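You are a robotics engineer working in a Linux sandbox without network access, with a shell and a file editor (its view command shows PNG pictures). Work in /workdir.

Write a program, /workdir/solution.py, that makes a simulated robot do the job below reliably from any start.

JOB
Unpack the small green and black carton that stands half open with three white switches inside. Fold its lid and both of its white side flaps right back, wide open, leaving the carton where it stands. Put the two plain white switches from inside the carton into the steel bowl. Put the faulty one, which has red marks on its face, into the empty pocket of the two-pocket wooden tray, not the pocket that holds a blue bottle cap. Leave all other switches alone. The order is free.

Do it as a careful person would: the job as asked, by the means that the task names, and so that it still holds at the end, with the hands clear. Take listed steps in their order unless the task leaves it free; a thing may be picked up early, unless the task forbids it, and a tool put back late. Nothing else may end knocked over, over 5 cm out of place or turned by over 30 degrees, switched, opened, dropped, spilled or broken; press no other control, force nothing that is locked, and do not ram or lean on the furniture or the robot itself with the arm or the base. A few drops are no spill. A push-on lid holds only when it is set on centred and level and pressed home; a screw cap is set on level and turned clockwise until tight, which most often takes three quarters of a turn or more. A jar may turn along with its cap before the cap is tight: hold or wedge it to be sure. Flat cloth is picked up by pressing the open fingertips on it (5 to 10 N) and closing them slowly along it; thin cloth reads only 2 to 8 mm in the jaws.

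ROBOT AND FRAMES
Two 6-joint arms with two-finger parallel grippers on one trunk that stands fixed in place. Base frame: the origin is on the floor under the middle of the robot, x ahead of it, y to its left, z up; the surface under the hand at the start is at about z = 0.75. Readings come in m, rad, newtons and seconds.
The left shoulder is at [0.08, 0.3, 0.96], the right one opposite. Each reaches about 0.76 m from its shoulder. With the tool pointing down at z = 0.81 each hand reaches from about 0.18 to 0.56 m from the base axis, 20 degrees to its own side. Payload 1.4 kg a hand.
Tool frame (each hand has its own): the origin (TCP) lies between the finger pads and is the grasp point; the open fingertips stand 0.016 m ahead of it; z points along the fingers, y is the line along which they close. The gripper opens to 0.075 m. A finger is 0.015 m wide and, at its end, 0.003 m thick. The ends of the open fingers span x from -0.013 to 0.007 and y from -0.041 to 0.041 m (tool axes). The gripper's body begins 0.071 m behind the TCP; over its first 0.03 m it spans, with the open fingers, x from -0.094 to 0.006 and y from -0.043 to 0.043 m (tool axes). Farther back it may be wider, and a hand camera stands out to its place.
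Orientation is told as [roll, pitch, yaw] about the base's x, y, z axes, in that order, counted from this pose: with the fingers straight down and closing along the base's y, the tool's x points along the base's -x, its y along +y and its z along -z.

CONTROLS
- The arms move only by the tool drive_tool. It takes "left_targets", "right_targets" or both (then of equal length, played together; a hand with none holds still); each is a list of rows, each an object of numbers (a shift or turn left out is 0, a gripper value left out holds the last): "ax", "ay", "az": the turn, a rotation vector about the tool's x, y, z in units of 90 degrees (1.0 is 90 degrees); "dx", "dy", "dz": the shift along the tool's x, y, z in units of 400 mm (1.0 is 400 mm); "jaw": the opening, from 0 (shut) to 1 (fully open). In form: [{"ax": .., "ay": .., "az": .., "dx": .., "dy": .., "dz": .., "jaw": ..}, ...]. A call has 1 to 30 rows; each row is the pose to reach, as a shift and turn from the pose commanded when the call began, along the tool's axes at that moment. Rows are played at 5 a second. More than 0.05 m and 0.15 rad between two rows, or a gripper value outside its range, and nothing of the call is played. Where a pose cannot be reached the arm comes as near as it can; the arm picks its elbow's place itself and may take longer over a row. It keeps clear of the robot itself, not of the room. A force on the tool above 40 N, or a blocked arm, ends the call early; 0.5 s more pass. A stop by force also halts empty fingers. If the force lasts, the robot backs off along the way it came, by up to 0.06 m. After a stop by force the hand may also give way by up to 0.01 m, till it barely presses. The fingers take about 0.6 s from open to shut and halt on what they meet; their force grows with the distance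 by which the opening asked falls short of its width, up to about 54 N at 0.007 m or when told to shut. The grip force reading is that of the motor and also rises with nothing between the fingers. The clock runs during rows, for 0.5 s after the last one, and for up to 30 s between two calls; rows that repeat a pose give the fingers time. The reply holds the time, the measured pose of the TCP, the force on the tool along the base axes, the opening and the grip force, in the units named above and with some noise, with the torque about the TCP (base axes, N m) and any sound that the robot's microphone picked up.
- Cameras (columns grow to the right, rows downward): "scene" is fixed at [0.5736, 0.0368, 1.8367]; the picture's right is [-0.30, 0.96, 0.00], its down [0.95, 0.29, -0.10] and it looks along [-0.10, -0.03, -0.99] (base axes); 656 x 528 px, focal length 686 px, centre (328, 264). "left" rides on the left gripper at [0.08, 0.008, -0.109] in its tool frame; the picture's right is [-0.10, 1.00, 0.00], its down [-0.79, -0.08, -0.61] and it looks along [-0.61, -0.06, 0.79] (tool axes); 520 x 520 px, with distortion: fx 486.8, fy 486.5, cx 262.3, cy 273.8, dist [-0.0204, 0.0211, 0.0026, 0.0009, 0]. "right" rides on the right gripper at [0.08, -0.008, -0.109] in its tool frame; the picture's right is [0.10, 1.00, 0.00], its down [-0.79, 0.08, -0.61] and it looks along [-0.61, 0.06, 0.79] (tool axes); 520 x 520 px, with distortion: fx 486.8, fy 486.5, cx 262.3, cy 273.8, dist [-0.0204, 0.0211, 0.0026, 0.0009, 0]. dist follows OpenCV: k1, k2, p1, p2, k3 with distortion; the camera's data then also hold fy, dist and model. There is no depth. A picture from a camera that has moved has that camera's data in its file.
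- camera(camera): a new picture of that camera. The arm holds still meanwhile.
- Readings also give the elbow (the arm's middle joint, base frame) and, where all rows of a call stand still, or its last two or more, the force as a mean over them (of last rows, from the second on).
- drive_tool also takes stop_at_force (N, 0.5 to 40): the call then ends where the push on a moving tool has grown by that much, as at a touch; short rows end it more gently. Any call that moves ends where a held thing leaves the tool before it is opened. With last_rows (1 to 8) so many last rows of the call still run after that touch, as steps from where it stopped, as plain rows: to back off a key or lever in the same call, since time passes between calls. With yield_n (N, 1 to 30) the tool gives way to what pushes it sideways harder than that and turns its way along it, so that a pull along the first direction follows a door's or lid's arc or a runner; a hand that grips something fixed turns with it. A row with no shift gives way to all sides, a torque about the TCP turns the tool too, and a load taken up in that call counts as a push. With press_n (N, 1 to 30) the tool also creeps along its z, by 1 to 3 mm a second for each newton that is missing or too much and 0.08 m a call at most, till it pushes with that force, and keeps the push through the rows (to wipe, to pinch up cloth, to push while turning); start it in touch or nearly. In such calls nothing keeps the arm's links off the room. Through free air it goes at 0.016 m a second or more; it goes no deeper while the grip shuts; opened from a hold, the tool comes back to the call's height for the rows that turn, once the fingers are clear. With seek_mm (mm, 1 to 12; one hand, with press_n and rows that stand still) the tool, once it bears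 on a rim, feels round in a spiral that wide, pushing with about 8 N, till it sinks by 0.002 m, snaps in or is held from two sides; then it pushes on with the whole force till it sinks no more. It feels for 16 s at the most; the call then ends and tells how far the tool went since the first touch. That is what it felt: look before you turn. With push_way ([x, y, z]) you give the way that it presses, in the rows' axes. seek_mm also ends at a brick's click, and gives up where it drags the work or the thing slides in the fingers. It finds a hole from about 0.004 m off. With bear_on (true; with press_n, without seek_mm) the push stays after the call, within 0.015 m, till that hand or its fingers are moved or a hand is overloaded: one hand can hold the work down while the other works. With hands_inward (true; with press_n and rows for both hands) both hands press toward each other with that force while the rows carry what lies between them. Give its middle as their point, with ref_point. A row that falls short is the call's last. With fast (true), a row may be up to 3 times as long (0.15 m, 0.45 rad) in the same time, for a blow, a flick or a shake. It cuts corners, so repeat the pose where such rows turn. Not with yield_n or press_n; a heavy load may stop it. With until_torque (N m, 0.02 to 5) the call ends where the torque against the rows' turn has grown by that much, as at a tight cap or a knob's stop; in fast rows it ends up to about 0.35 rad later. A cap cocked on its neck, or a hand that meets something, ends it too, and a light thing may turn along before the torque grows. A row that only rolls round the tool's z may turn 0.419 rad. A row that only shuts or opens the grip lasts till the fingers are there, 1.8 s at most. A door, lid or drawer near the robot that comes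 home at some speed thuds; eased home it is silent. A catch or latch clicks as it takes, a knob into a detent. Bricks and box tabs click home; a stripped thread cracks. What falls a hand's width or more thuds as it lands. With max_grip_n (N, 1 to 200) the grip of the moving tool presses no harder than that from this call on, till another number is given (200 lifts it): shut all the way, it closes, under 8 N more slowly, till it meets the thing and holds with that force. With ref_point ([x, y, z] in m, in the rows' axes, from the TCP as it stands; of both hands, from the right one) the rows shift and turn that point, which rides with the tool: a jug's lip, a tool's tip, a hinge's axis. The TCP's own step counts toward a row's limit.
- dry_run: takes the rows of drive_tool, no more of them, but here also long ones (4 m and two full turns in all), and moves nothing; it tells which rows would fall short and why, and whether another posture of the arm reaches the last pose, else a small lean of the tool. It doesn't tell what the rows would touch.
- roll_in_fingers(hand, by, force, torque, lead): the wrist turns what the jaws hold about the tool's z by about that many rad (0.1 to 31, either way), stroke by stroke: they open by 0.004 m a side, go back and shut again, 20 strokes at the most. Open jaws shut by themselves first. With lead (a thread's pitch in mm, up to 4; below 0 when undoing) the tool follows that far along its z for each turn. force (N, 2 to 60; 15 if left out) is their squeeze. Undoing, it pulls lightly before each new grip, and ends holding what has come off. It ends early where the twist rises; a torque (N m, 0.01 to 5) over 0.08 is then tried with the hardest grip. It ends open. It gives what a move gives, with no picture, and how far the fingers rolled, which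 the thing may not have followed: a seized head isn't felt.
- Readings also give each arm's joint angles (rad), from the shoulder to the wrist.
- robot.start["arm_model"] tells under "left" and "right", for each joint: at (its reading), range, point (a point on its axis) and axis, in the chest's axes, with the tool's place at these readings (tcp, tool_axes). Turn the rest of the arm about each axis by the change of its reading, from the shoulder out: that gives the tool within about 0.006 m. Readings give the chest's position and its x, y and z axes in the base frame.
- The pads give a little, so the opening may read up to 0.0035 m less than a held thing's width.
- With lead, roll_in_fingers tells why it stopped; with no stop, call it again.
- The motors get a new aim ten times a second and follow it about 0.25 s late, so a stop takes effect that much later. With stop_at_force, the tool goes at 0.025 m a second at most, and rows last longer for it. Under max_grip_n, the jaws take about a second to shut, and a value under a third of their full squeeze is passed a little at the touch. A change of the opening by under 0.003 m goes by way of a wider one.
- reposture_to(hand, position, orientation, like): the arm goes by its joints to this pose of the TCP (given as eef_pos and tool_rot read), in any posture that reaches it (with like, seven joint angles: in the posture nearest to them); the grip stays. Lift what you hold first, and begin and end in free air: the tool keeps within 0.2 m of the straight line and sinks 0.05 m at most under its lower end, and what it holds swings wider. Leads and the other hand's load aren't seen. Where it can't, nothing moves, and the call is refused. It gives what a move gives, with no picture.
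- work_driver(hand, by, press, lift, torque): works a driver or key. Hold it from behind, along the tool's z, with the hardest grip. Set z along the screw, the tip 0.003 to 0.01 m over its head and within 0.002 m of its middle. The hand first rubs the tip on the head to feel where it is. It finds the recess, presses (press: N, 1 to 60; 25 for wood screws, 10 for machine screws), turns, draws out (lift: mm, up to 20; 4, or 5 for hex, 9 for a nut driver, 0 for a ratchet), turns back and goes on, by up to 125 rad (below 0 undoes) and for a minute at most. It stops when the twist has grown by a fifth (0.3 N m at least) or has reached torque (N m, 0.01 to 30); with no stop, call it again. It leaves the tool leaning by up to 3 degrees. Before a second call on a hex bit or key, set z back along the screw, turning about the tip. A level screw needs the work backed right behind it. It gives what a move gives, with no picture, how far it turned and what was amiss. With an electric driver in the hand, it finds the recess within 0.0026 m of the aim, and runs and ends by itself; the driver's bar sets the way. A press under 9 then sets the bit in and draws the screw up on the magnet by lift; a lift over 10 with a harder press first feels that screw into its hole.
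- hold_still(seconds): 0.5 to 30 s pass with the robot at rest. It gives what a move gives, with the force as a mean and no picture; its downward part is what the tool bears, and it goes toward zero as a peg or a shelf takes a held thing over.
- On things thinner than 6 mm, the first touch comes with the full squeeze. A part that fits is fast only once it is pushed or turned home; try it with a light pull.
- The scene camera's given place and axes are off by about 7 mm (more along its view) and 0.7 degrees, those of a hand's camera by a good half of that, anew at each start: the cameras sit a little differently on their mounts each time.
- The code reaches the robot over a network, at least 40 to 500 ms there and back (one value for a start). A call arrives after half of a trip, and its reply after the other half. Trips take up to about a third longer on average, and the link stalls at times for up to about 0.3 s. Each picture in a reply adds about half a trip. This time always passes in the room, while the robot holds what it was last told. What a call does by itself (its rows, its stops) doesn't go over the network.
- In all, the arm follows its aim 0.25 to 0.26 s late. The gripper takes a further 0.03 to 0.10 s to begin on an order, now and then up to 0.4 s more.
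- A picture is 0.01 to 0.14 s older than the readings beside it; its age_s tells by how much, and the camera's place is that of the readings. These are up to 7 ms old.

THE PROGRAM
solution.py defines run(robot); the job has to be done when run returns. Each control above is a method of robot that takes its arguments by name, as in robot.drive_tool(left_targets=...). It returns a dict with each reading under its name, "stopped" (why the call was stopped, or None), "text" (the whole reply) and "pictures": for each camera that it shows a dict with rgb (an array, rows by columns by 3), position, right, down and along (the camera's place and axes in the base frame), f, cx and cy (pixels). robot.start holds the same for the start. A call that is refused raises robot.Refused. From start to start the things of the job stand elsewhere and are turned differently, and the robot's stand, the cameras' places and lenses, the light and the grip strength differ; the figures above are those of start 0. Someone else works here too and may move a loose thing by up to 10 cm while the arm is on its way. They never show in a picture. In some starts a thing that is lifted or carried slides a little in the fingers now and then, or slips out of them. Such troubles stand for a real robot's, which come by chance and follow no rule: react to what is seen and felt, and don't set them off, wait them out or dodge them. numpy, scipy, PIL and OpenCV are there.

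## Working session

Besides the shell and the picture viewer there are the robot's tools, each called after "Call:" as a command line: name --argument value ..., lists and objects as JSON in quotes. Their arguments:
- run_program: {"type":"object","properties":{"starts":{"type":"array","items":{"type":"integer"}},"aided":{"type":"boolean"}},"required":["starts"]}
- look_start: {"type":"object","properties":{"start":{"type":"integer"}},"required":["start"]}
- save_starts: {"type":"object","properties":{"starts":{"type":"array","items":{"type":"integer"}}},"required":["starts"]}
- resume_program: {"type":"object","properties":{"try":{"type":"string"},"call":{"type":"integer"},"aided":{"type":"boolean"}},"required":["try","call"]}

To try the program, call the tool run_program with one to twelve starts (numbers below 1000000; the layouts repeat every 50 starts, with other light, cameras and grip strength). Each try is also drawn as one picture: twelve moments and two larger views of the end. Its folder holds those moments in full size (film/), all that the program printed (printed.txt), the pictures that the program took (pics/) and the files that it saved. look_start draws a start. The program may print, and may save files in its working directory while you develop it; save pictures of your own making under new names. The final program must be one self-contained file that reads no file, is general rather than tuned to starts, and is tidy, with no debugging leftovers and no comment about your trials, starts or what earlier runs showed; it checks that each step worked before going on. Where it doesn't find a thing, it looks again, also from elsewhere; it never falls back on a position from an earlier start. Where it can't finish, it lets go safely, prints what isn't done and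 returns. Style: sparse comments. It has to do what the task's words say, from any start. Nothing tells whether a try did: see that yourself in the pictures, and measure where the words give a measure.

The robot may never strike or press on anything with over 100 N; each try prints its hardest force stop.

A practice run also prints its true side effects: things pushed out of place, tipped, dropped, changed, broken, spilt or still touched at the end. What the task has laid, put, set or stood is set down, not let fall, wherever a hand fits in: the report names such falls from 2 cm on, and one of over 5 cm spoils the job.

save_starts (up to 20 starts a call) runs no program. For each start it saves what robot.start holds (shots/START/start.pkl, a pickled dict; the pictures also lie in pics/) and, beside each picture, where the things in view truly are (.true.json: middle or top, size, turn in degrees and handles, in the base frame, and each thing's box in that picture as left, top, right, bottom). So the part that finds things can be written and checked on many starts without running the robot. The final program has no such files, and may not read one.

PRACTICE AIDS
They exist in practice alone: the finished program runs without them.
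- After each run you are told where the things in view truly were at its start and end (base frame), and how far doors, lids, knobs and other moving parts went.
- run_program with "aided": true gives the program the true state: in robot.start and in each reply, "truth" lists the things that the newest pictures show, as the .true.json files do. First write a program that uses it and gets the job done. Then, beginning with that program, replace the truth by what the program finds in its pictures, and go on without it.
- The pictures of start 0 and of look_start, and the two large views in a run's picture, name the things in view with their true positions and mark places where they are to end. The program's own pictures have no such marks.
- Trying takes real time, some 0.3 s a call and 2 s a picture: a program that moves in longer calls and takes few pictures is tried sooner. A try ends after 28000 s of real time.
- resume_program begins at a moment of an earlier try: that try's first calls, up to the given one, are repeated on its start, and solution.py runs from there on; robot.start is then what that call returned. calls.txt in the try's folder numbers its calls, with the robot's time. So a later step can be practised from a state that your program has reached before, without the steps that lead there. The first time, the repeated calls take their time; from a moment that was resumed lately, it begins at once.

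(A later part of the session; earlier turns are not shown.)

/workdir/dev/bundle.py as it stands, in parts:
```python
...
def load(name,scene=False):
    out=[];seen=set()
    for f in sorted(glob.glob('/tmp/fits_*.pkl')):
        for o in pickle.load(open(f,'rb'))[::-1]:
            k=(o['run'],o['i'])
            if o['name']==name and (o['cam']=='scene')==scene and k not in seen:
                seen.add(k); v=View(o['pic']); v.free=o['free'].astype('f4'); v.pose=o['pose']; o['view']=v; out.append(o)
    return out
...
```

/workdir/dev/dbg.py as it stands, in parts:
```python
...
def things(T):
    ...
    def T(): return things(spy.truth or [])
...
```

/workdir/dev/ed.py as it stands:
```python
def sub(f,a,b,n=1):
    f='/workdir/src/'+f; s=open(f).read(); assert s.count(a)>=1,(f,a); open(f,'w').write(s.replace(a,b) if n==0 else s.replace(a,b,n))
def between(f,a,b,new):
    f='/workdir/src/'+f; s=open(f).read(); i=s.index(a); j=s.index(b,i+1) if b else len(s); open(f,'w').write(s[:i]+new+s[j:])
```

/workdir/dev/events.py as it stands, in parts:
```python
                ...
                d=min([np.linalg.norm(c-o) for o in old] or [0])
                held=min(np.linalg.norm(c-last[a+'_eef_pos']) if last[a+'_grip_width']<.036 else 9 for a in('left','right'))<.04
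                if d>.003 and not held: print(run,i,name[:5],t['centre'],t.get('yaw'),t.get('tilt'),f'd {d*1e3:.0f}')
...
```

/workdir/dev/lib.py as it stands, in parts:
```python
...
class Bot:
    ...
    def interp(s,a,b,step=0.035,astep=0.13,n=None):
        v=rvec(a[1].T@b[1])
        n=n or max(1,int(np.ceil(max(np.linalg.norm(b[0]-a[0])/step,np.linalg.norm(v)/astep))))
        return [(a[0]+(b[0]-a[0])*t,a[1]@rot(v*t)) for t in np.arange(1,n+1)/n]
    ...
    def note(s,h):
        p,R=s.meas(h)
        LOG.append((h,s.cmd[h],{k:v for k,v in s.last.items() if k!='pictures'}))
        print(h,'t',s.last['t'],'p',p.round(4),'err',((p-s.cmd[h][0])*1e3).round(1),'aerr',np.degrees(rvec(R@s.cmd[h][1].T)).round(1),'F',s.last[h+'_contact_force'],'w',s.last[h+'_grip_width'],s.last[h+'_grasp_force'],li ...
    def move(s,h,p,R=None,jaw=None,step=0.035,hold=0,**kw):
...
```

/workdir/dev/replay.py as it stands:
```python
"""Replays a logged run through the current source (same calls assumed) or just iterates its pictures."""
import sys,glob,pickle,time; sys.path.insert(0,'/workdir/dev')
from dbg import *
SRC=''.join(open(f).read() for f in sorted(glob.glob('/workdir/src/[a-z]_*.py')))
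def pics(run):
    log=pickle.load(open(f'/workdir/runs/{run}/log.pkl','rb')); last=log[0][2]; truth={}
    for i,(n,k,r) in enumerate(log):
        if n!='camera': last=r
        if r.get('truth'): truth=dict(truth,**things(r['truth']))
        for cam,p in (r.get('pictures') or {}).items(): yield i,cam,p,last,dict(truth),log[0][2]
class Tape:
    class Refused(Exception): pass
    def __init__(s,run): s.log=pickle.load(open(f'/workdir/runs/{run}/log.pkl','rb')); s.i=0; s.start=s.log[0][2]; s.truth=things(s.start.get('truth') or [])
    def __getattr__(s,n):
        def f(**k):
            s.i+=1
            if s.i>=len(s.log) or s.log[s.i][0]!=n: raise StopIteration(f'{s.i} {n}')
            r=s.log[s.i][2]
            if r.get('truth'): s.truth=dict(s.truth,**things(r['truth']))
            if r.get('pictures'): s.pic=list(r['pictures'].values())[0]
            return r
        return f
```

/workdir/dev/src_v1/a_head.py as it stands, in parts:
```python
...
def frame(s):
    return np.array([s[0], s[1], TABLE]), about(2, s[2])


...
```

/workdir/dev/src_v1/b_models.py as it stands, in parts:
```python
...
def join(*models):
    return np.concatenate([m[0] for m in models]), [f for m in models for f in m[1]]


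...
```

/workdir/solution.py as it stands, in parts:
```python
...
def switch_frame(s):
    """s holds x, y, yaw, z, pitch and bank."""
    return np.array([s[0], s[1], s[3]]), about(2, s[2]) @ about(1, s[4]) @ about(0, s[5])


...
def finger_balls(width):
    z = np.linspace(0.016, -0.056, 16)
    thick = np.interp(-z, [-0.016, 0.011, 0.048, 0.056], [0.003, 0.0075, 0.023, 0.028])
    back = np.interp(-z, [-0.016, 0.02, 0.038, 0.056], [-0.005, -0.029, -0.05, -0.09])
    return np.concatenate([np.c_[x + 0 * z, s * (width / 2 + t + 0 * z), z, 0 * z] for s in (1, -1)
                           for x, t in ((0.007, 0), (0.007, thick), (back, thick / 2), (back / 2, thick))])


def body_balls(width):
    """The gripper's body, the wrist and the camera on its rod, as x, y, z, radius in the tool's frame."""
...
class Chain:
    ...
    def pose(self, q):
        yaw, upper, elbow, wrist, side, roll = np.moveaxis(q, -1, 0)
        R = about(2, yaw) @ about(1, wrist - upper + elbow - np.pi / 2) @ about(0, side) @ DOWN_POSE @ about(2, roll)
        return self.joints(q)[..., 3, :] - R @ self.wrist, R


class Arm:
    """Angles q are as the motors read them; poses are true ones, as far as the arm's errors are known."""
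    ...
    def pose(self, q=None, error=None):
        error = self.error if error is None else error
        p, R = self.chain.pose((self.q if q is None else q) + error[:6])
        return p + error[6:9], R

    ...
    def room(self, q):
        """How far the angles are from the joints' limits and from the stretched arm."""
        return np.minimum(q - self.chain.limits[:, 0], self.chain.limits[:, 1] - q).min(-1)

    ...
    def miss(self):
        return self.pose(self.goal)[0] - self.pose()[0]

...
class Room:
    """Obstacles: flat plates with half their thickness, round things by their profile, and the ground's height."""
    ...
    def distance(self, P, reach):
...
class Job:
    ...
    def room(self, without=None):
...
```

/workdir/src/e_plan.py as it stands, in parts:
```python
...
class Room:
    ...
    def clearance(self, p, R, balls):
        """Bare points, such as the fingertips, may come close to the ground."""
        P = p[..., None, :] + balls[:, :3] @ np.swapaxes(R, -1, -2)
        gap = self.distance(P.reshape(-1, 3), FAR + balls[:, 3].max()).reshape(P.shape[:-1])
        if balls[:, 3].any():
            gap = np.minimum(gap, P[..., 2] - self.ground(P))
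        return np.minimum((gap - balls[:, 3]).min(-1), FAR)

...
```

View /tmp/v.png

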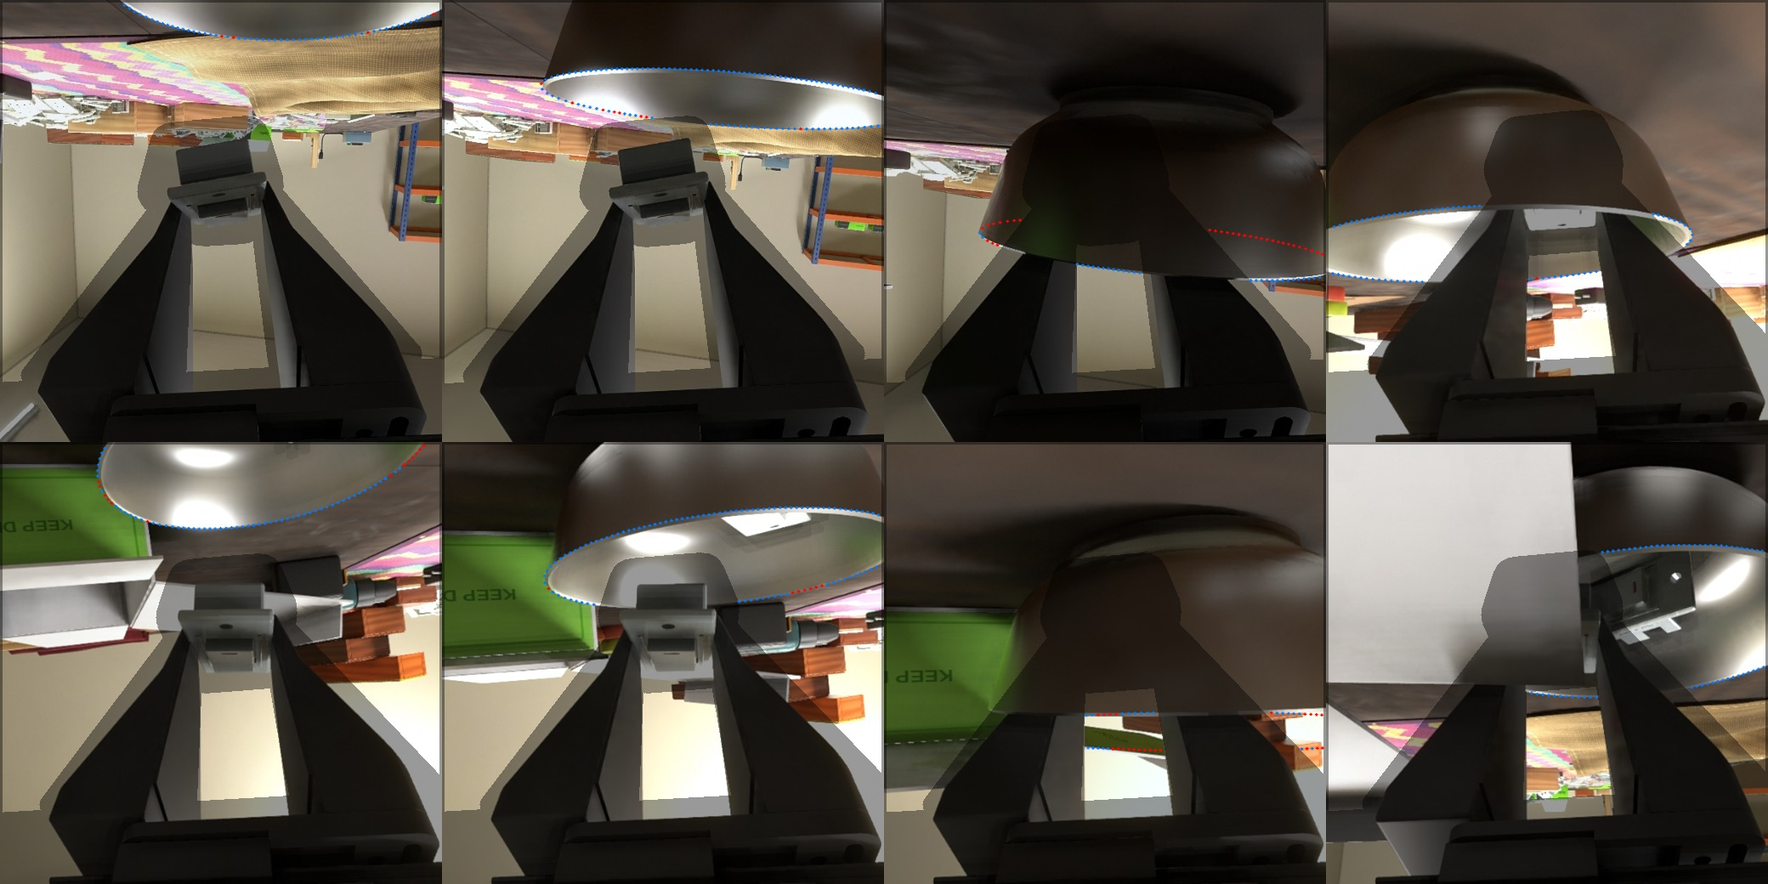

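```bash
cd /workdir; python3 - <<'E'
import sys; sys.path.insert(0,'dev')
from replay import *
log=pickle.load(open('/workdir/runs/016_start209/log.pkl','rb'))
for i in [104,105,106,121,123,124,128,130,131,132,140,142,143,147,149]:
    r=log[i][2]; T=things(r['truth'])
    print(i,[(t['centre'],t['yaw'],t['tilt']) for t in T['sw'] if t['name'][0]=='p'],T.get('bowl'),np.degrees(T['carton'][2:]).round(1) if 'carton' in T else '',r.get('left_tool_rot'))
log=pickle.load(open('/workdir/runs/016_start211/log.pkl','rb'))
for i in range(7,14):
    r=log[i][2]; T=things(r['truth']); print(i,log[i][0],T.get('cup'),r.get('left_eef_pos'),r.get('left_tool_rot'))
E
grep track runs/016_start211/notes.txt | head -4; ls runs/016_start211/film
```

```text
104 [([0.674, 0.176, 0.768], 136.0, 6), ([0.565, -0.07, 0.76], -180.0, 0)] [0.66  0.163 0.   ] [ -0.  170.  173.3 174.4] None
105 [([0.674, 0.176, 0.765], 135.0, 0), ([0.565, -0.07, 0.76], -180.0, 0)] [0.66  0.163 0.   ] [ -0.  170.  173.3 174.4] [-0.038, -0.721, -0.681]
106 [([0.671, 0.174, 0.765], 138.0, 0), ([0.565, -0.07, 0.76], -180.0, 0)] [0.66  0.163 0.   ] [ -0.  170.  173.3 174.4] [0.033, -0.803, -0.737]
121 [([0.671, 0.174, 0.765], 138.0, 0), ([0.642, 0.163, 0.813], 111.0, 16)] [0.66  0.163 0.   ] [ -0.  170.  173.3 174.4] [-0.035, -0.939, -1.139]
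123 [([0.673, 0.174, 0.765], 138.0, 0), ([0.647, 0.147, 0.775], 110.0, 13)] [0.66  0.163 0.   ] [  0.6 170.  175.  174.4] [-0.071, -0.899, -1.129]
124 [([0.673, 0.174, 0.765], 138.0, 0), ([0.648, 0.147, 0.775], 110.0, 13)] [0.66  0.163 0.   ] [  0.6 170.  175.  174.4] [-0.08, -0.896, -1.122]
128 [([0.67, 0.17, 0.769], 124.0, 80), ([0.644, 0.146, 0.77], 111.0, 13)] [0.66  0.163 0.   ] [  1.2 170.  175.  174.4] [-0.117, -0.897, -1.093]
130 [([0.668, 0.17, 0.769], 124.0, 80), ([0.643, 0.149, 0.84], 110.0, 16)] [0.658 0.163 0.   ] [  1.7 170.  175.  174.4] [0.037, -0.932, -1.209]
131 [([0.668, 0.17, 0.769], 124.0, 80), ([0.267, 0.397, 0.986], -164.0, 24)] [0.658 0.163 0.   ] [  1.7 170.  175.  174.4] [-0.003, -0.262, 0.345]
132 [([0.668, 0.17, 0.769], 124.0, 80)] [0.658 0.163 0.   ] [  1.7 170.  175.  174.4] None
140 [([0.668, 0.17, 0.769], 124.0, 80), ([0.648, 0.145, 0.817], 180.0, 4)] [0.658 0.163 0.   ] [  1.7 170.  175.  174.4] [-0.107, -0.637, 0.117]
142 [([0.676, 0.168, 0.769], 125.0, 80), ([0.658, 0.142, 0.788], -179.0, 5)] [0.658 0.163 0.   ] [  1.7 170.  175.  174.4] [-0.103, -0.616, 0.131]
143 [([0.677, 0.168, 0.769], 126.0, 81), ([0.66, 0.142, 0.787], -179.0, 4)] [0.659 0.163 0.   ] [  1.7 170.  175.  174.4] [-0.101, -0.62, 0.129]
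147 [([0.676, 0.167, 0.771], 126.0, 97), ([0.658, 0.139, 0.786], -179.0, 4)] [0.659 0.163 0.   ] [  1.7 170.  175.  174.4] [-0.094, -0.623, 0.129]
149 [([0.673, 0.172, 0.769], 135.0, 80), ([0.651, 0.143, 0.765], 169.0, 0)] [0.655 0.156 0.   ] [  6.1 170.  175.  175. ] [-0.061, -0.56, 0.113]
7 camera [0.388 0.26  0.   ] None None
8 drive_tool [0.388 0.26  0.   ] [0.4885, 0.0787, 0.9016] [0.388, -1.154, -0.695]
9 camera [0.388 0.26  0.   ] None None
10 drive_tool [0.389 0.261 0.   ] [0.4854, 0.1799, 0.8229] [0.344, -1.145, -0.667]
11 drive_tool [0.393 0.263 0.   ] [0.4857, 0.1812, 0.8613] [0.386, -1.184, -0.712]
12 drive_tool [0.393 0.263 0.   ] [0.454, 0.0928, 0.9617] [-0.017, -0.166, -0.242]
13 camera [0.393 0.263 0.   ] None None
[5 t10] track carton [(0.85, 0.82, [8.7, -6.3], -0.0)]
[5 t10] track tray [(0.97, 0.82, [9.7, -5.0], 359.9)]
[5 t10] track bowl [(0.97, 1.0, [8.4, -8.7], 0.0)]
[5 t10] track cup [(1.0, 1.0, [369.1, -532.7], 0.0)]
00_0s.png
01_20s.png
02_48s.png
03_60s.png
04_79s.png
05_90s.png
06_111s.png
07_136s.png
08_157s.png
09_189s.png
10_228s.png
11_252s.png
```

```bash
cd /workdir; cat > dev/t9.py <<'E'
import sys,io; sys.path.insert(0,'dev')
from replay import *
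run=sys.argv[1]; calls=list(map(int,sys.argv[2:]))
src=open(f'runs/{run}/solution.py').read().split('# ======== dev')[0]; exec(src)
tape=Tape(run); job=Job(tape); np.set_printoptions(suppress=True,linewidth=200)
old=Arm.read
def read(arm,reply):
    old(arm,reply)
    if tape.i in calls:
        p,R=arm.pose(); T=tape.truth; print('call',tape.i,'tilt',np.degrees(np.arccos(-R[2,2])).round(),'miss',(arm.miss()*1e3).round(1))
        for n in ('carton','bowl'): print(' ',n,((job.things[n]-T[n])[:2]*1e3).round(1),np.degrees(job.things[n]-T[n])[2:].round(1))
        if arm in job.holds:
            c=p+R@job.holds[arm].p; t=min(T['sw'],key=lambda t:np.linalg.norm(t['centre']-c)); print('  held',((c-t['centre'])*1e3).round(1))
        for s in job.in_bowl: t=min(T['sw'],key=lambda t:np.linalg.norm(t['centre']-switch_frame(s)[0])); print('  in bowl',((switch_frame(s)[0]-t['centre'])*1e3).round(1),np.degrees(s[2]).round(),t['yaw'])
        B=np.r_[finger_balls(arm.width),body_balls(arm.width)]; P=p+B[:,:3]@R.T; room=job.room()
        for k,pl in enumerate(room.plates):
            d=Room([pl]).distance(P,.06)-B[:,3]
            if d.min()<.012: print('   plate',k,(pl[0].mean(0)*1e3).round(),'gap',(d.min()*1e3).round(1),'ball',(B[d.argmin()]*1e3).round())
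        if tape.i==calls[-1]: sys.exit()
Arm.read=read
job.run()
E
python3 dev/t9.py 016_start209 123 128 142 147
```

```text
Traceback (most recent call last):
  File "/workdir/dev/t9.py", line 5, in <module>
    tape=Tape(run); job=Job(tape); np.set_printoptions(suppress=True,linewidth=200)
  File "/workdir/dev/replay.py", line 13, in __init__
    def __init__(s,run): s.log=pickle.load(open(f'/workdir/runs/{run}/log.pkl','rb')); s.i=0; s.start=s.log[0][2]; s.truth=things(s.start.get('truth') or [])
                                           ~~~~^^^^^^^^^^^^^^^^^^^^^^^^^^^^^^^^^^^^^
FileNotFoundError: [Errno 2] No such file or directory: '/workdir/runs/<function run at 0x7f3fc759f600>/log.pkl'
```

```bash
cd /workdir; sed -i 's/^run=sys.argv\[1\]/rn=sys.argv[1]/; s/runs\/{run}/runs\/{rn}/; s/Tape(run)/Tape(rn)/' dev/t9.py; python3 dev/t9.py 016_start209 123 128 142 147
```

```text
Looking again: the fingers missed the switch
call 123 tilt 50.0 miss [-1.8  0.6 -4.1]
  carton [ -5.4 -13.6] [ 0.3  0.4 -1.9 -0.2]
  bowl [ -5.7 -14.7] [0.]
  held [ -6.  -15.8  -0.5]
  in bowl [ -4.3 -14.6   0.5] -43.0 138.0
   plate 0 [669. 159. 772.] gap 8.3 ball [ 7. 18.  6.  0.]
   plate 1 [669. 159. 764.] gap 12.0 ball [ 7. 18.  6.  0.]
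   plate 2 [669. 159. 776.] gap 10.9 ball [ 7. 19. -3. -0.]
   plate 9 [564.  98. 817.] gap 3.2 ball [-19. -27. -27.  -0.]
call 128 tilt 50.0 miss [0.8 0.1 1.6]
  carton [ -4.4 -11.6] [-0.3  0.4 -1.9 -0.2]
  bowl [ -5.7 -14.7] [0.]
  held [ -6.  -14.5  -1.2]
  in bowl [ -1.3 -10.6  -3.5] -43.0 124.0
   plate 0 [669. 159. 772.] gap 5.4 ball [ 7. 19. -3. -0.]
   plate 1 [669. 159. 764.] gap 9.3 ball [ 7. 19. -3. -0.]
   plate 2 [669. 159. 776.] gap 8.0 ball [  7.  21. -13.  -0.]
   plate 9 [564.  98. 817.] gap 5.2 ball [-22. -29. -32.  -0.]
Looking again: the left hand doesn't see the bowl where it was
call 142 tilt 34.0 miss [ -5.8  -0.  -11.7]
  carton [ -5.7 -15.8] [ 0.  -0.8  0.1 -0.4]
  bowl [ -5.6 -15.7] [0.]
  held [ -6.7 -14.8  -0.1]
  in bowl [-7.7 -9.2 -3.5] -43.0 125.0
   plate 9 [559.  94. 816.] gap 11.1 ball [  88.    0. -120.   24.]
call 147 tilt 35.0 miss [-4.5  2.3 -6.7]
  carton [ -5.7 -15.8] [ 0.  -0.8  0.1 -0.4]
  bowl [ -6.6 -15.7] [0.]
  held [ -7.8 -14.   -3.1]
  in bowl [-7.7 -8.2 -5.5] -43.0 126.0
   plate 9 [559.  94. 816.] gap 6.2 ball [  88.    0. -120.   24.]
```

```bash
cd /workdir; cat > dev/t10.py <<'E'
import sys,io; sys.path.insert(0,'dev')
from replay import *
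rn=sys.argv[1]
exec(open(f'runs/{rn}/solution.py').read().split('# ======== dev')[0])
tape=Tape(rn); job=Job(tape); osend=Arm.send; L=[]
def send(arm,qs,**k):
    osend(arm,qs,**k); who=[f.f_code.co_name for f in (sys._getframe(1),sys._getframe(2))]
    m=(arm.miss()*1e3).round().astype(int).tolist()
    if who[0]=='settle': L[-1]+=f' > {m}'
    elif who[0]=='jaws': L[-1]+=f' jaws {m}'
    elif who[1]!='travel': L.append(f'{rn[9:]} {tape.i} {who[1]} e{np.degrees(arm.q[2]):.0f} z{arm.pose()[0][2]:.2f} {m}')
Arm.send=send
try: job.run()
except StopIteration: pass
print('\n'.join(L))
E
ls runs | grep 016_ | xargs -P2 -I{} sh -c 'OMP_NUM_THREADS=1 python3 dev/t10.py {} > /tmp/{}.txt 2>&1'; cat /tmp/016_*.txt | grep -E "(pick|put|open_leaf)" > /tmp/all.txt; grep -c . /tmp/all.txt; grep " > " /tmp/all.txt | cut -c1-170
```

```text
220
108 12 open_leaf e75 z0.83 [1, 1, -2] > [1, 1, 0]
108 23 open_leaf e78 z0.83 [0, -1, -2] > [1, 0, 1]
108 34 open_leaf e33 z0.84 [0, 2, -6] > [0, 0, 0]
108 64 pick e34 z0.78 [1, 0, -3] > [0, 0, 1] jaws [-1, 0, 0]
108 74 put e27 z0.80 [1, 1, -3] > [0, 0, 1]
202 30 open_leaf e34 z0.84 [0, -1, -2] > [-1, 0, -3] > [-2, 0, -2] > [-2, -1, -1] > [-2, 0, -2] > [1, 0, 1]
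202 45 pick e40 z0.78 [0, 0, -3] > [0, 0, -1] jaws [0, 0, 0]
202 84 pick e33 z0.78 [1, -1, -1] > [0, 0, 0] jaws [-1, 1, 0]
204 10 open_leaf e96 z0.83 [1, 1, -1] > [0, 0, 0]
204 31 open_leaf e35 z0.84 [0, -1, -3] > [-1, -1, -2] > [-2, -1, -2] > [-2, -1, -2] > [-2, -1, -1]
204 64 pick e43 z0.78 [0, -1, -3] > [0, 0, 2] jaws [0, 0, 2] jaws [-1, 0, 2]
204 75 pick e41 z0.78 [1, -1, -3] > [1, -2, 2] > [-2, 1, -1] jaws [-2, 1, -1]
204 96 pick e34 z0.78 [0, 0, -3] > [0, -1, 1] jaws [-1, 0, 1]
205 30 open_leaf e35 z0.85 [1, -1, -4] > [-1, -1, -1]
205 41 pick e36 z0.78 [1, 0, -2] > [0, 0, 0] jaws [0, -1, 0]
205 61 pick e35 z0.78 [0, -1, -3] > [-1, 0, 1] jaws [-1, 1, 1]
205 72 pick e34 z0.78 [-1, 1, -3] > [0, 0, -1] jaws [0, 0, -1]
205 92 pick e33 z0.78 [0, 0, -3] > [0, 0, -1] jaws [-1, 0, 0]
205 102 put e48 z0.79 [0, -2, -2] > [0, 0, 0] jaws [-1, -1, 0]
207 30 open_leaf e35 z0.85 [1, -2, -3] > [-1, 0, -1]
207 50 put e74 z0.78 [-2, 1, -2] > [-2, 1, -2] > [-2, 0, -2] > [-2, 0, -2] jaws [-3, 1, -3]
207 63 pick e34 z0.78 [0, 1, -4] > [1, 0, 2] jaws [0, 0, 2]
209 30 open_leaf e34 z0.85 [-1, -2, -4] > [-3, -1, -4] > [-2, 1, 2] > [2, 1, 3] > [0, 1, 0]
209 44 pick e36 z0.78 [1, -1, -2] > [1, 0, 0] jaws [0, -1, 0]
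209 64 pick e44 z0.78 [1, 0, -2] > [1, -1, 2] > [-2, 2, -3] > [-2, 0, -1] jaws [-2, 0, -1] jaws [-2, 0, -1]
209 113 pick e33 z0.78 [0, 2, -4] > [0, 1, -1] jaws [0, 1, 2]
209 123 put e32 z0.79 [-2, 1, -4] > [-3, 1, -4] > [-2, 1, -4] > [-2, 1, -3] > [0, 1, -3] > [1, 0, 2]
209 142 put e32 z0.80 [-6, 0, -12] > [-7, 3, -11] > [-5, 2, -9] > [-5, 3, -8] > [-5, 2, -7] > [-5, 2, -7] jaws [8, -3, 16]
210 10 open_leaf e96 z0.84 [-1, 1, -3] > [0, 0, 0]
210 31 open_leaf e54 z0.84 [1, -2, -2] > [-2, 0, -2] > [-2, 0, -2] > [-1, 0, 0]
210 44 pick e58 z0.78 [1, 0, -2] > [0, 0, 1] jaws [0, -1, 1]
210 73 pick e34 z0.78 [1, 0, -2] > [1, -1, 1] jaws [0, 0, 0]
210 93 pick e32 z0.78 [-1, 1, -5] > [0, 0, 1] jaws [0, 0, 1]
211 30 open_leaf e48 z0.84 [1, 2, -2] > [-1, 0, -1]
211 41 pick e42 z0.78 [1, 0, -2] > [1, 1, 1] jaws [0, 1, 1]
211 61 pick e66 z0.78 [-1, 0, -2] > [-1, 0, -1] jaws [-1, 0, -1]
211 71 put e77 z0.79 [0, -2, -2] > [0, -2, -2] jaws [0, -2, -2]
212 30 open_leaf e38 z0.84 [1, -2, -2] > [-1, -2, -2] > [-2, -1, -1] > [-1, 0, -1]
212 62 pick e65 z0.78 [-2, 1, -2] > [-1, 1, -1] jaws [-1, 0, -1]
212 82 pick e47 z0.78 [1, 0, -2] > [0, 1, 0] jaws [0, 1, 0]
212 92 put e72 z0.79 [3, 2, 0] > [-1, 0, 0] jaws [-1, 1, 0]
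213 30 open_leaf e45 z0.84 [0, -1, -2] > [-1, 0, -2] > [-2, 0, -1]
213 42 pick e51 z0.78 [0, -1, -2] > [-1, 0, 1] jaws [-1, 0, 1]
213 62 pick e44 z0.78 [1, 0, -2] > [0, 0, 0] jaws [0, 0, 0]
213 82 pick e34 z0.78 [0, 1, -3] > [0, 0, 0] jaws [0, 0, 0]
```

```bash
cd /workdir; cat > dev/slides.py <<'E'
import sys; sys.path.insert(0,'dev')
from replay import *
from scipy.spatial.transform import Rotation as Ro
for rn in sys.argv[1:]:
    rn=rn.replace('runs/',''); log=pickle.load(open(f'runs/{rn}/log.pkl','rb')); last=log[0][2]; out=[]; cur={}
    for i,(n,k,r) in enumerate(log):
        if n=='camera' or not r.get('truth'): continue
        for a in('left','right'):
            w=r[a+'_grip_width']; sw=things(r['truth'])['sw']; p=np.array(r[a+'_eef_pos'])
            t=min(sw,key=lambda t:np.linalg.norm(t['centre']-p)) if sw else None
            if t and .015<w<.03 and np.linalg.norm(t['centre']-p)<.05:
                R=Ro.from_euler('xyz',r[a+'_tool_rot']).as_matrix()@np.diag([-1,1,-1]); cur.setdefault(a,[]).append(np.r_[R.T@(t['centre']-p),w,r[a+'_grasp_force']/1e3])
            elif a in cur and not .015<w<.03:
                c=np.array(cur.pop(a))*1e3; out.append(f'{a[0]}{np.ptp(c[:,:3],axis=0).round().astype(int).tolist()} w{c[:,3].min():.1f}-{c[:,3].max():.1f} F{c[:,4].min():.0f}')
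    print(rn,*out)
E
python3 dev/slides.py runs/01[356]_*; python3 -c "
import pickle
log=pickle.load(open('runs/016_start209/log.pkl','rb')); print(log[96][2]['text'][:900]); print([k for k in log[96][2]])"
```

```text
013_start1 r[3, 6, 4] w25.6-25.6 F54 l[4, 16, 6] w25.8-25.8 F55 l[5, 20, 6] w25.5-25.5 F55
013_start21 r[3, 10, 6] w25.5-25.9 F58 l[2, 2, 2] w25.9-25.9 F59 l[2, 3, 3] w25.9-25.9 F59
013_start23 r[3, 12, 4] w25.7-25.7 F57 l[6, 4, 5] w25.9-25.9 F57 l[4, 4, 2] w25.6-26.0 F57
013_start3 r[1, 3, 1] w26.0-26.0 F50 r[1, 2, 1] w25.7-25.7 F51 l[4, 7, 3] w25.9-25.9 F51 r[1, 2, 1] w26.0-26.0 F51 l[2, 6, 4] w25.9-25.9 F50
013_start39 r[2, 1, 2] w25.9-25.9 F53 l[2, 2, 4] w25.9-25.9 F53 l[4, 3, 3] w25.7-25.7 F53
013_start8 r[4, 6, 5] w25.5-25.5 F59 l[2, 8, 0] w25.5-25.6 F58
015_start106 r[1, 2, 2] w25.9-26.0 F51 l[6, 4, 7] w25.9-26.3 F51 l[8, 5, 6] w25.7-25.8 F51
015_start108 r[2, 3, 4] w25.7-25.7 F58 l[4, 6, 2] w25.6-25.6 F58
015_start121 r[4, 12, 7] w25.8-25.8 F59 l[2, 2, 3] w26.0-26.0 F59 l[1, 2, 3] w25.9-26.0 F59
015_start123 r[2, 11, 4] w25.5-25.5 F57 l[4, 5, 7] w25.8-26.1 F57 l[5, 1, 3] w25.7-26.0 F57
015_start139 r[2, 2, 4] w25.9-25.9 F52 l[3, 3, 3] w25.8-25.9 F53 l[5, 8, 4] w25.8-25.8 F53
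015_start57 r[3, 7, 4] w25.5-25.8 F52 l[1, 4, 3] w26.0-26.0 F52 l[2, 6, 4] w25.9-25.9 F53
016_start108 r[3, 3, 5] w25.7-25.7 F59
016_start202 r[1, 4, 3] w26.2-26.2 F57 l[1, 5, 3] w25.5-25.5 F56 l[2, 4, 4] w25.8-26.0 F56
016_start204 r[1, 2, 2] w26.1-26.1 F56 l[4, 6, 3] w25.8-25.8 F57 l[5, 6, 4] w26.2-26.3 F56
016_start205 r[2, 2, 2] w25.9-25.9 F56 l[3, 2, 1] w25.5-25.5 F55 l[2, 4, 3] w25.6-25.6 F55
016_start207 r[3, 6, 4] w26.0-26.0 F52 l[1, 5, 3] w26.0-26.0 F53 l[2, 9, 5] w25.9-25.9 F53
016_start209 r[2, 6, 3] w25.7-25.7 F57 r[5, 3, 1] w25.6-25.6 F56 l[9, 5, 2] w25.6-25.6 F57 l[4, 9, 5] w25.8-25.8 F56
016_start210 r[1, 6, 3] w25.7-25.7 F58 l[8, 12, 3] w25.5-25.6 F58 l[10, 19, 5] w25.6-25.6 F58
016_start211 r[3, 4, 4] w26.1-26.1 F57 l[2, 3, 1] w25.6-25.8 F56 l[3, 4, 3] w25.8-25.8 F56
016_start212 r[4, 8, 3] w25.8-25.8 F52 l[2, 4, 1] w25.7-25.7 F53 l[2, 4, 4] w25.6-25.6 F52
016_start213 r[6, 10, 5] w26.0-26.0 F56 l[3, 6, 4] w25.7-25.8 F56 l[4, 7, 4] w25.5-25.6 F55
t: 226.7
left_eef_pos: [0.4432, 0.0217, 0.851]
left_tool_rot: [-0.185, -0.574, 0.878]
left_contact_force: [3.7, -4.0, -1.1]
left_ft_torque: [-0.03, 0.02, 0.01]
left_grip_width: 0.0256
left_grasp_force: 57.4
left_joint angles: [0.74, 0.693, 0.0, 1.435, 0.824, 2.145, 1.506]
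left_elbow: [0.1977, 0.1726, 1.1629]
right_eef_pos: [0.2681, -0.3999, 1.0001]
right_tool_rot: [-0.005, -0.265, -0.349]
right_contact_force: [2.4, 0.0, 1.5]
right_ft_torque: [-0.03, 0.0, -0.01]
right_grip_width: 0.0748
right_grasp_force: 0.0
right_joint angles: [-0.443, -0.23, 0.0, 1.937, 1.171, 1.552, -0.091]
right_elbow: [0.0242, -0.2834, 1.2163]
left joints allow a turn about the tool's z of: [3.665, -0.524]
chest position: [0.0001, 0.0, 0.96]
chest axes: [[1.0, 0.0, 0.0], [0.0, 1.0, 0.0], [0.0, 0.0, 1.0]]
['stopped', 'text', 't', 'left_eef_pos', 'left_tool_rot', 'left_contact_force', 'left_ft_torque', 'left_grip_width', 'left_grasp_force', 'left_joint angles', 'left_elbow', 'right_eef_pos', 'right_tool_rot', 'right_contact_force', 'right_ft_torque', 'right_grip_width', 'right_grasp_force', 'right_joint angles', 'right_elbow', "left joints allow a turn about the tool's z of", 'chest position', 'chest axes', 'truth', 'pictures']
```

```bash
cd /workdir; python3 - <<'E'
import sys; sys.path.insert(0,'dev')
from ed import *
between('b_models.py','def finger_balls','def body_balls','''def finger_section(z):
    """A finger's thickness and the x of its back at z in the tool's frame."""
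    return (np.interp(-z, [-0.016, 0.011, 0.048, 0.056], [0.003, 0.0075, 0.023, 0.028]),
            np.interp(-z, [-0.016, 0.02, 0.038, 0.056], [-0.005, -0.029, -0.05, -0.09]))


def finger_balls(width):
    z = np.linspace(0.016, -0.056, 16)
    thick, back = finger_section(z)
    return np.concatenate([np.c_[x + 0 * z, s * (width / 2 + t + 0 * z), z, 0 * z] for s in (1, -1)
                           for x, t in ((0.007, 0), (0.007, thick), (back, thick / 2), (back / 2, thick))])


def finger_distance(P, width):
    x, y, z = np.moveaxis(P, -1, 0)
    (thick, back), out = finger_section(z), np.abs(y) - width / 2
    return np.maximum.reduce([out - thick, -out, x - 0.007, 0.8 * (back - x), z - 0.016, -0.056 - z])


''')
E
cat >> dev/t9.py <<'E'
E
python3 - <<'E'
s=open('/workdir/dev/t9.py').read()
s=s.replace("tape=Tape","m=open('src/b_models.py').read(); exec(m[m.index('def finger_section'):m.index('def body_balls')])\ntape=Tape")
s=s.replace("        if tape.i==calls[-1]","        C=np.concatenate([q for q,h in room.plates]); d=finger_distance((C-p)@R,arm.width); print('   corners',[(k//4,(d[k]*1e3).round(1),((C[k]-p)@R*1e3).round()) for k in np.argsort(d)[:3]])\n        if arm in job.holds: print('   held-plates',Room(room.plates).clearance(p,R,job.holds[arm].balls))\n        if tape.i==calls[-1]")
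open('/workdir/dev/t9.py','w').write(s)
E
python3 dev/t9.py 016_start209 123 128 142 147 | grep -E "call|corners|held-"
```

```text
call 123 tilt 50.0 miss [-1.8  0.6 -4.1]
   corners [(np.int64(9), np.float64(0.0), array([-22., -27., -25.])), (np.int64(2), np.float64(13.5), array([20., 23., -7.])), (np.int64(2), np.float64(17.6), array([ 25.,  37., -12.]))]
   held-plates 0.0008850530721247196
call 128 tilt 50.0 miss [0.8 0.1 1.6]
   corners [(np.int64(9), np.float64(-2.0), array([-27., -25., -28.])), (np.int64(2), np.float64(7.6), array([ 15.,  26., -10.])), (np.int64(2), np.float64(16.7), array([ 18.,  39., -15.]))]
   held-plates 0.0032709152437746525
call 142 tilt 34.0 miss [ -5.8  -0.  -11.7]
   corners [(np.int64(9), np.float64(17.1), array([ 24.,   3., -37.])), (np.int64(2), np.float64(18.9), array([-5., 18., 35.])), (np.int64(2), np.float64(19.2), array([ 9., 35., 24.]))]
   held-plates 0.0038803324569016695
call 147 tilt 35.0 miss [-4.5  2.3 -6.7]
   corners [(np.int64(9), np.float64(12.9), array([ 20.,   5., -40.])), (np.int64(2), np.float64(15.7), array([-9., 20., 32.])), (np.int64(2), np.float64(21.1), array([ 6., 37., 21.]))]
   held-plates 0.0022469758987426758
```

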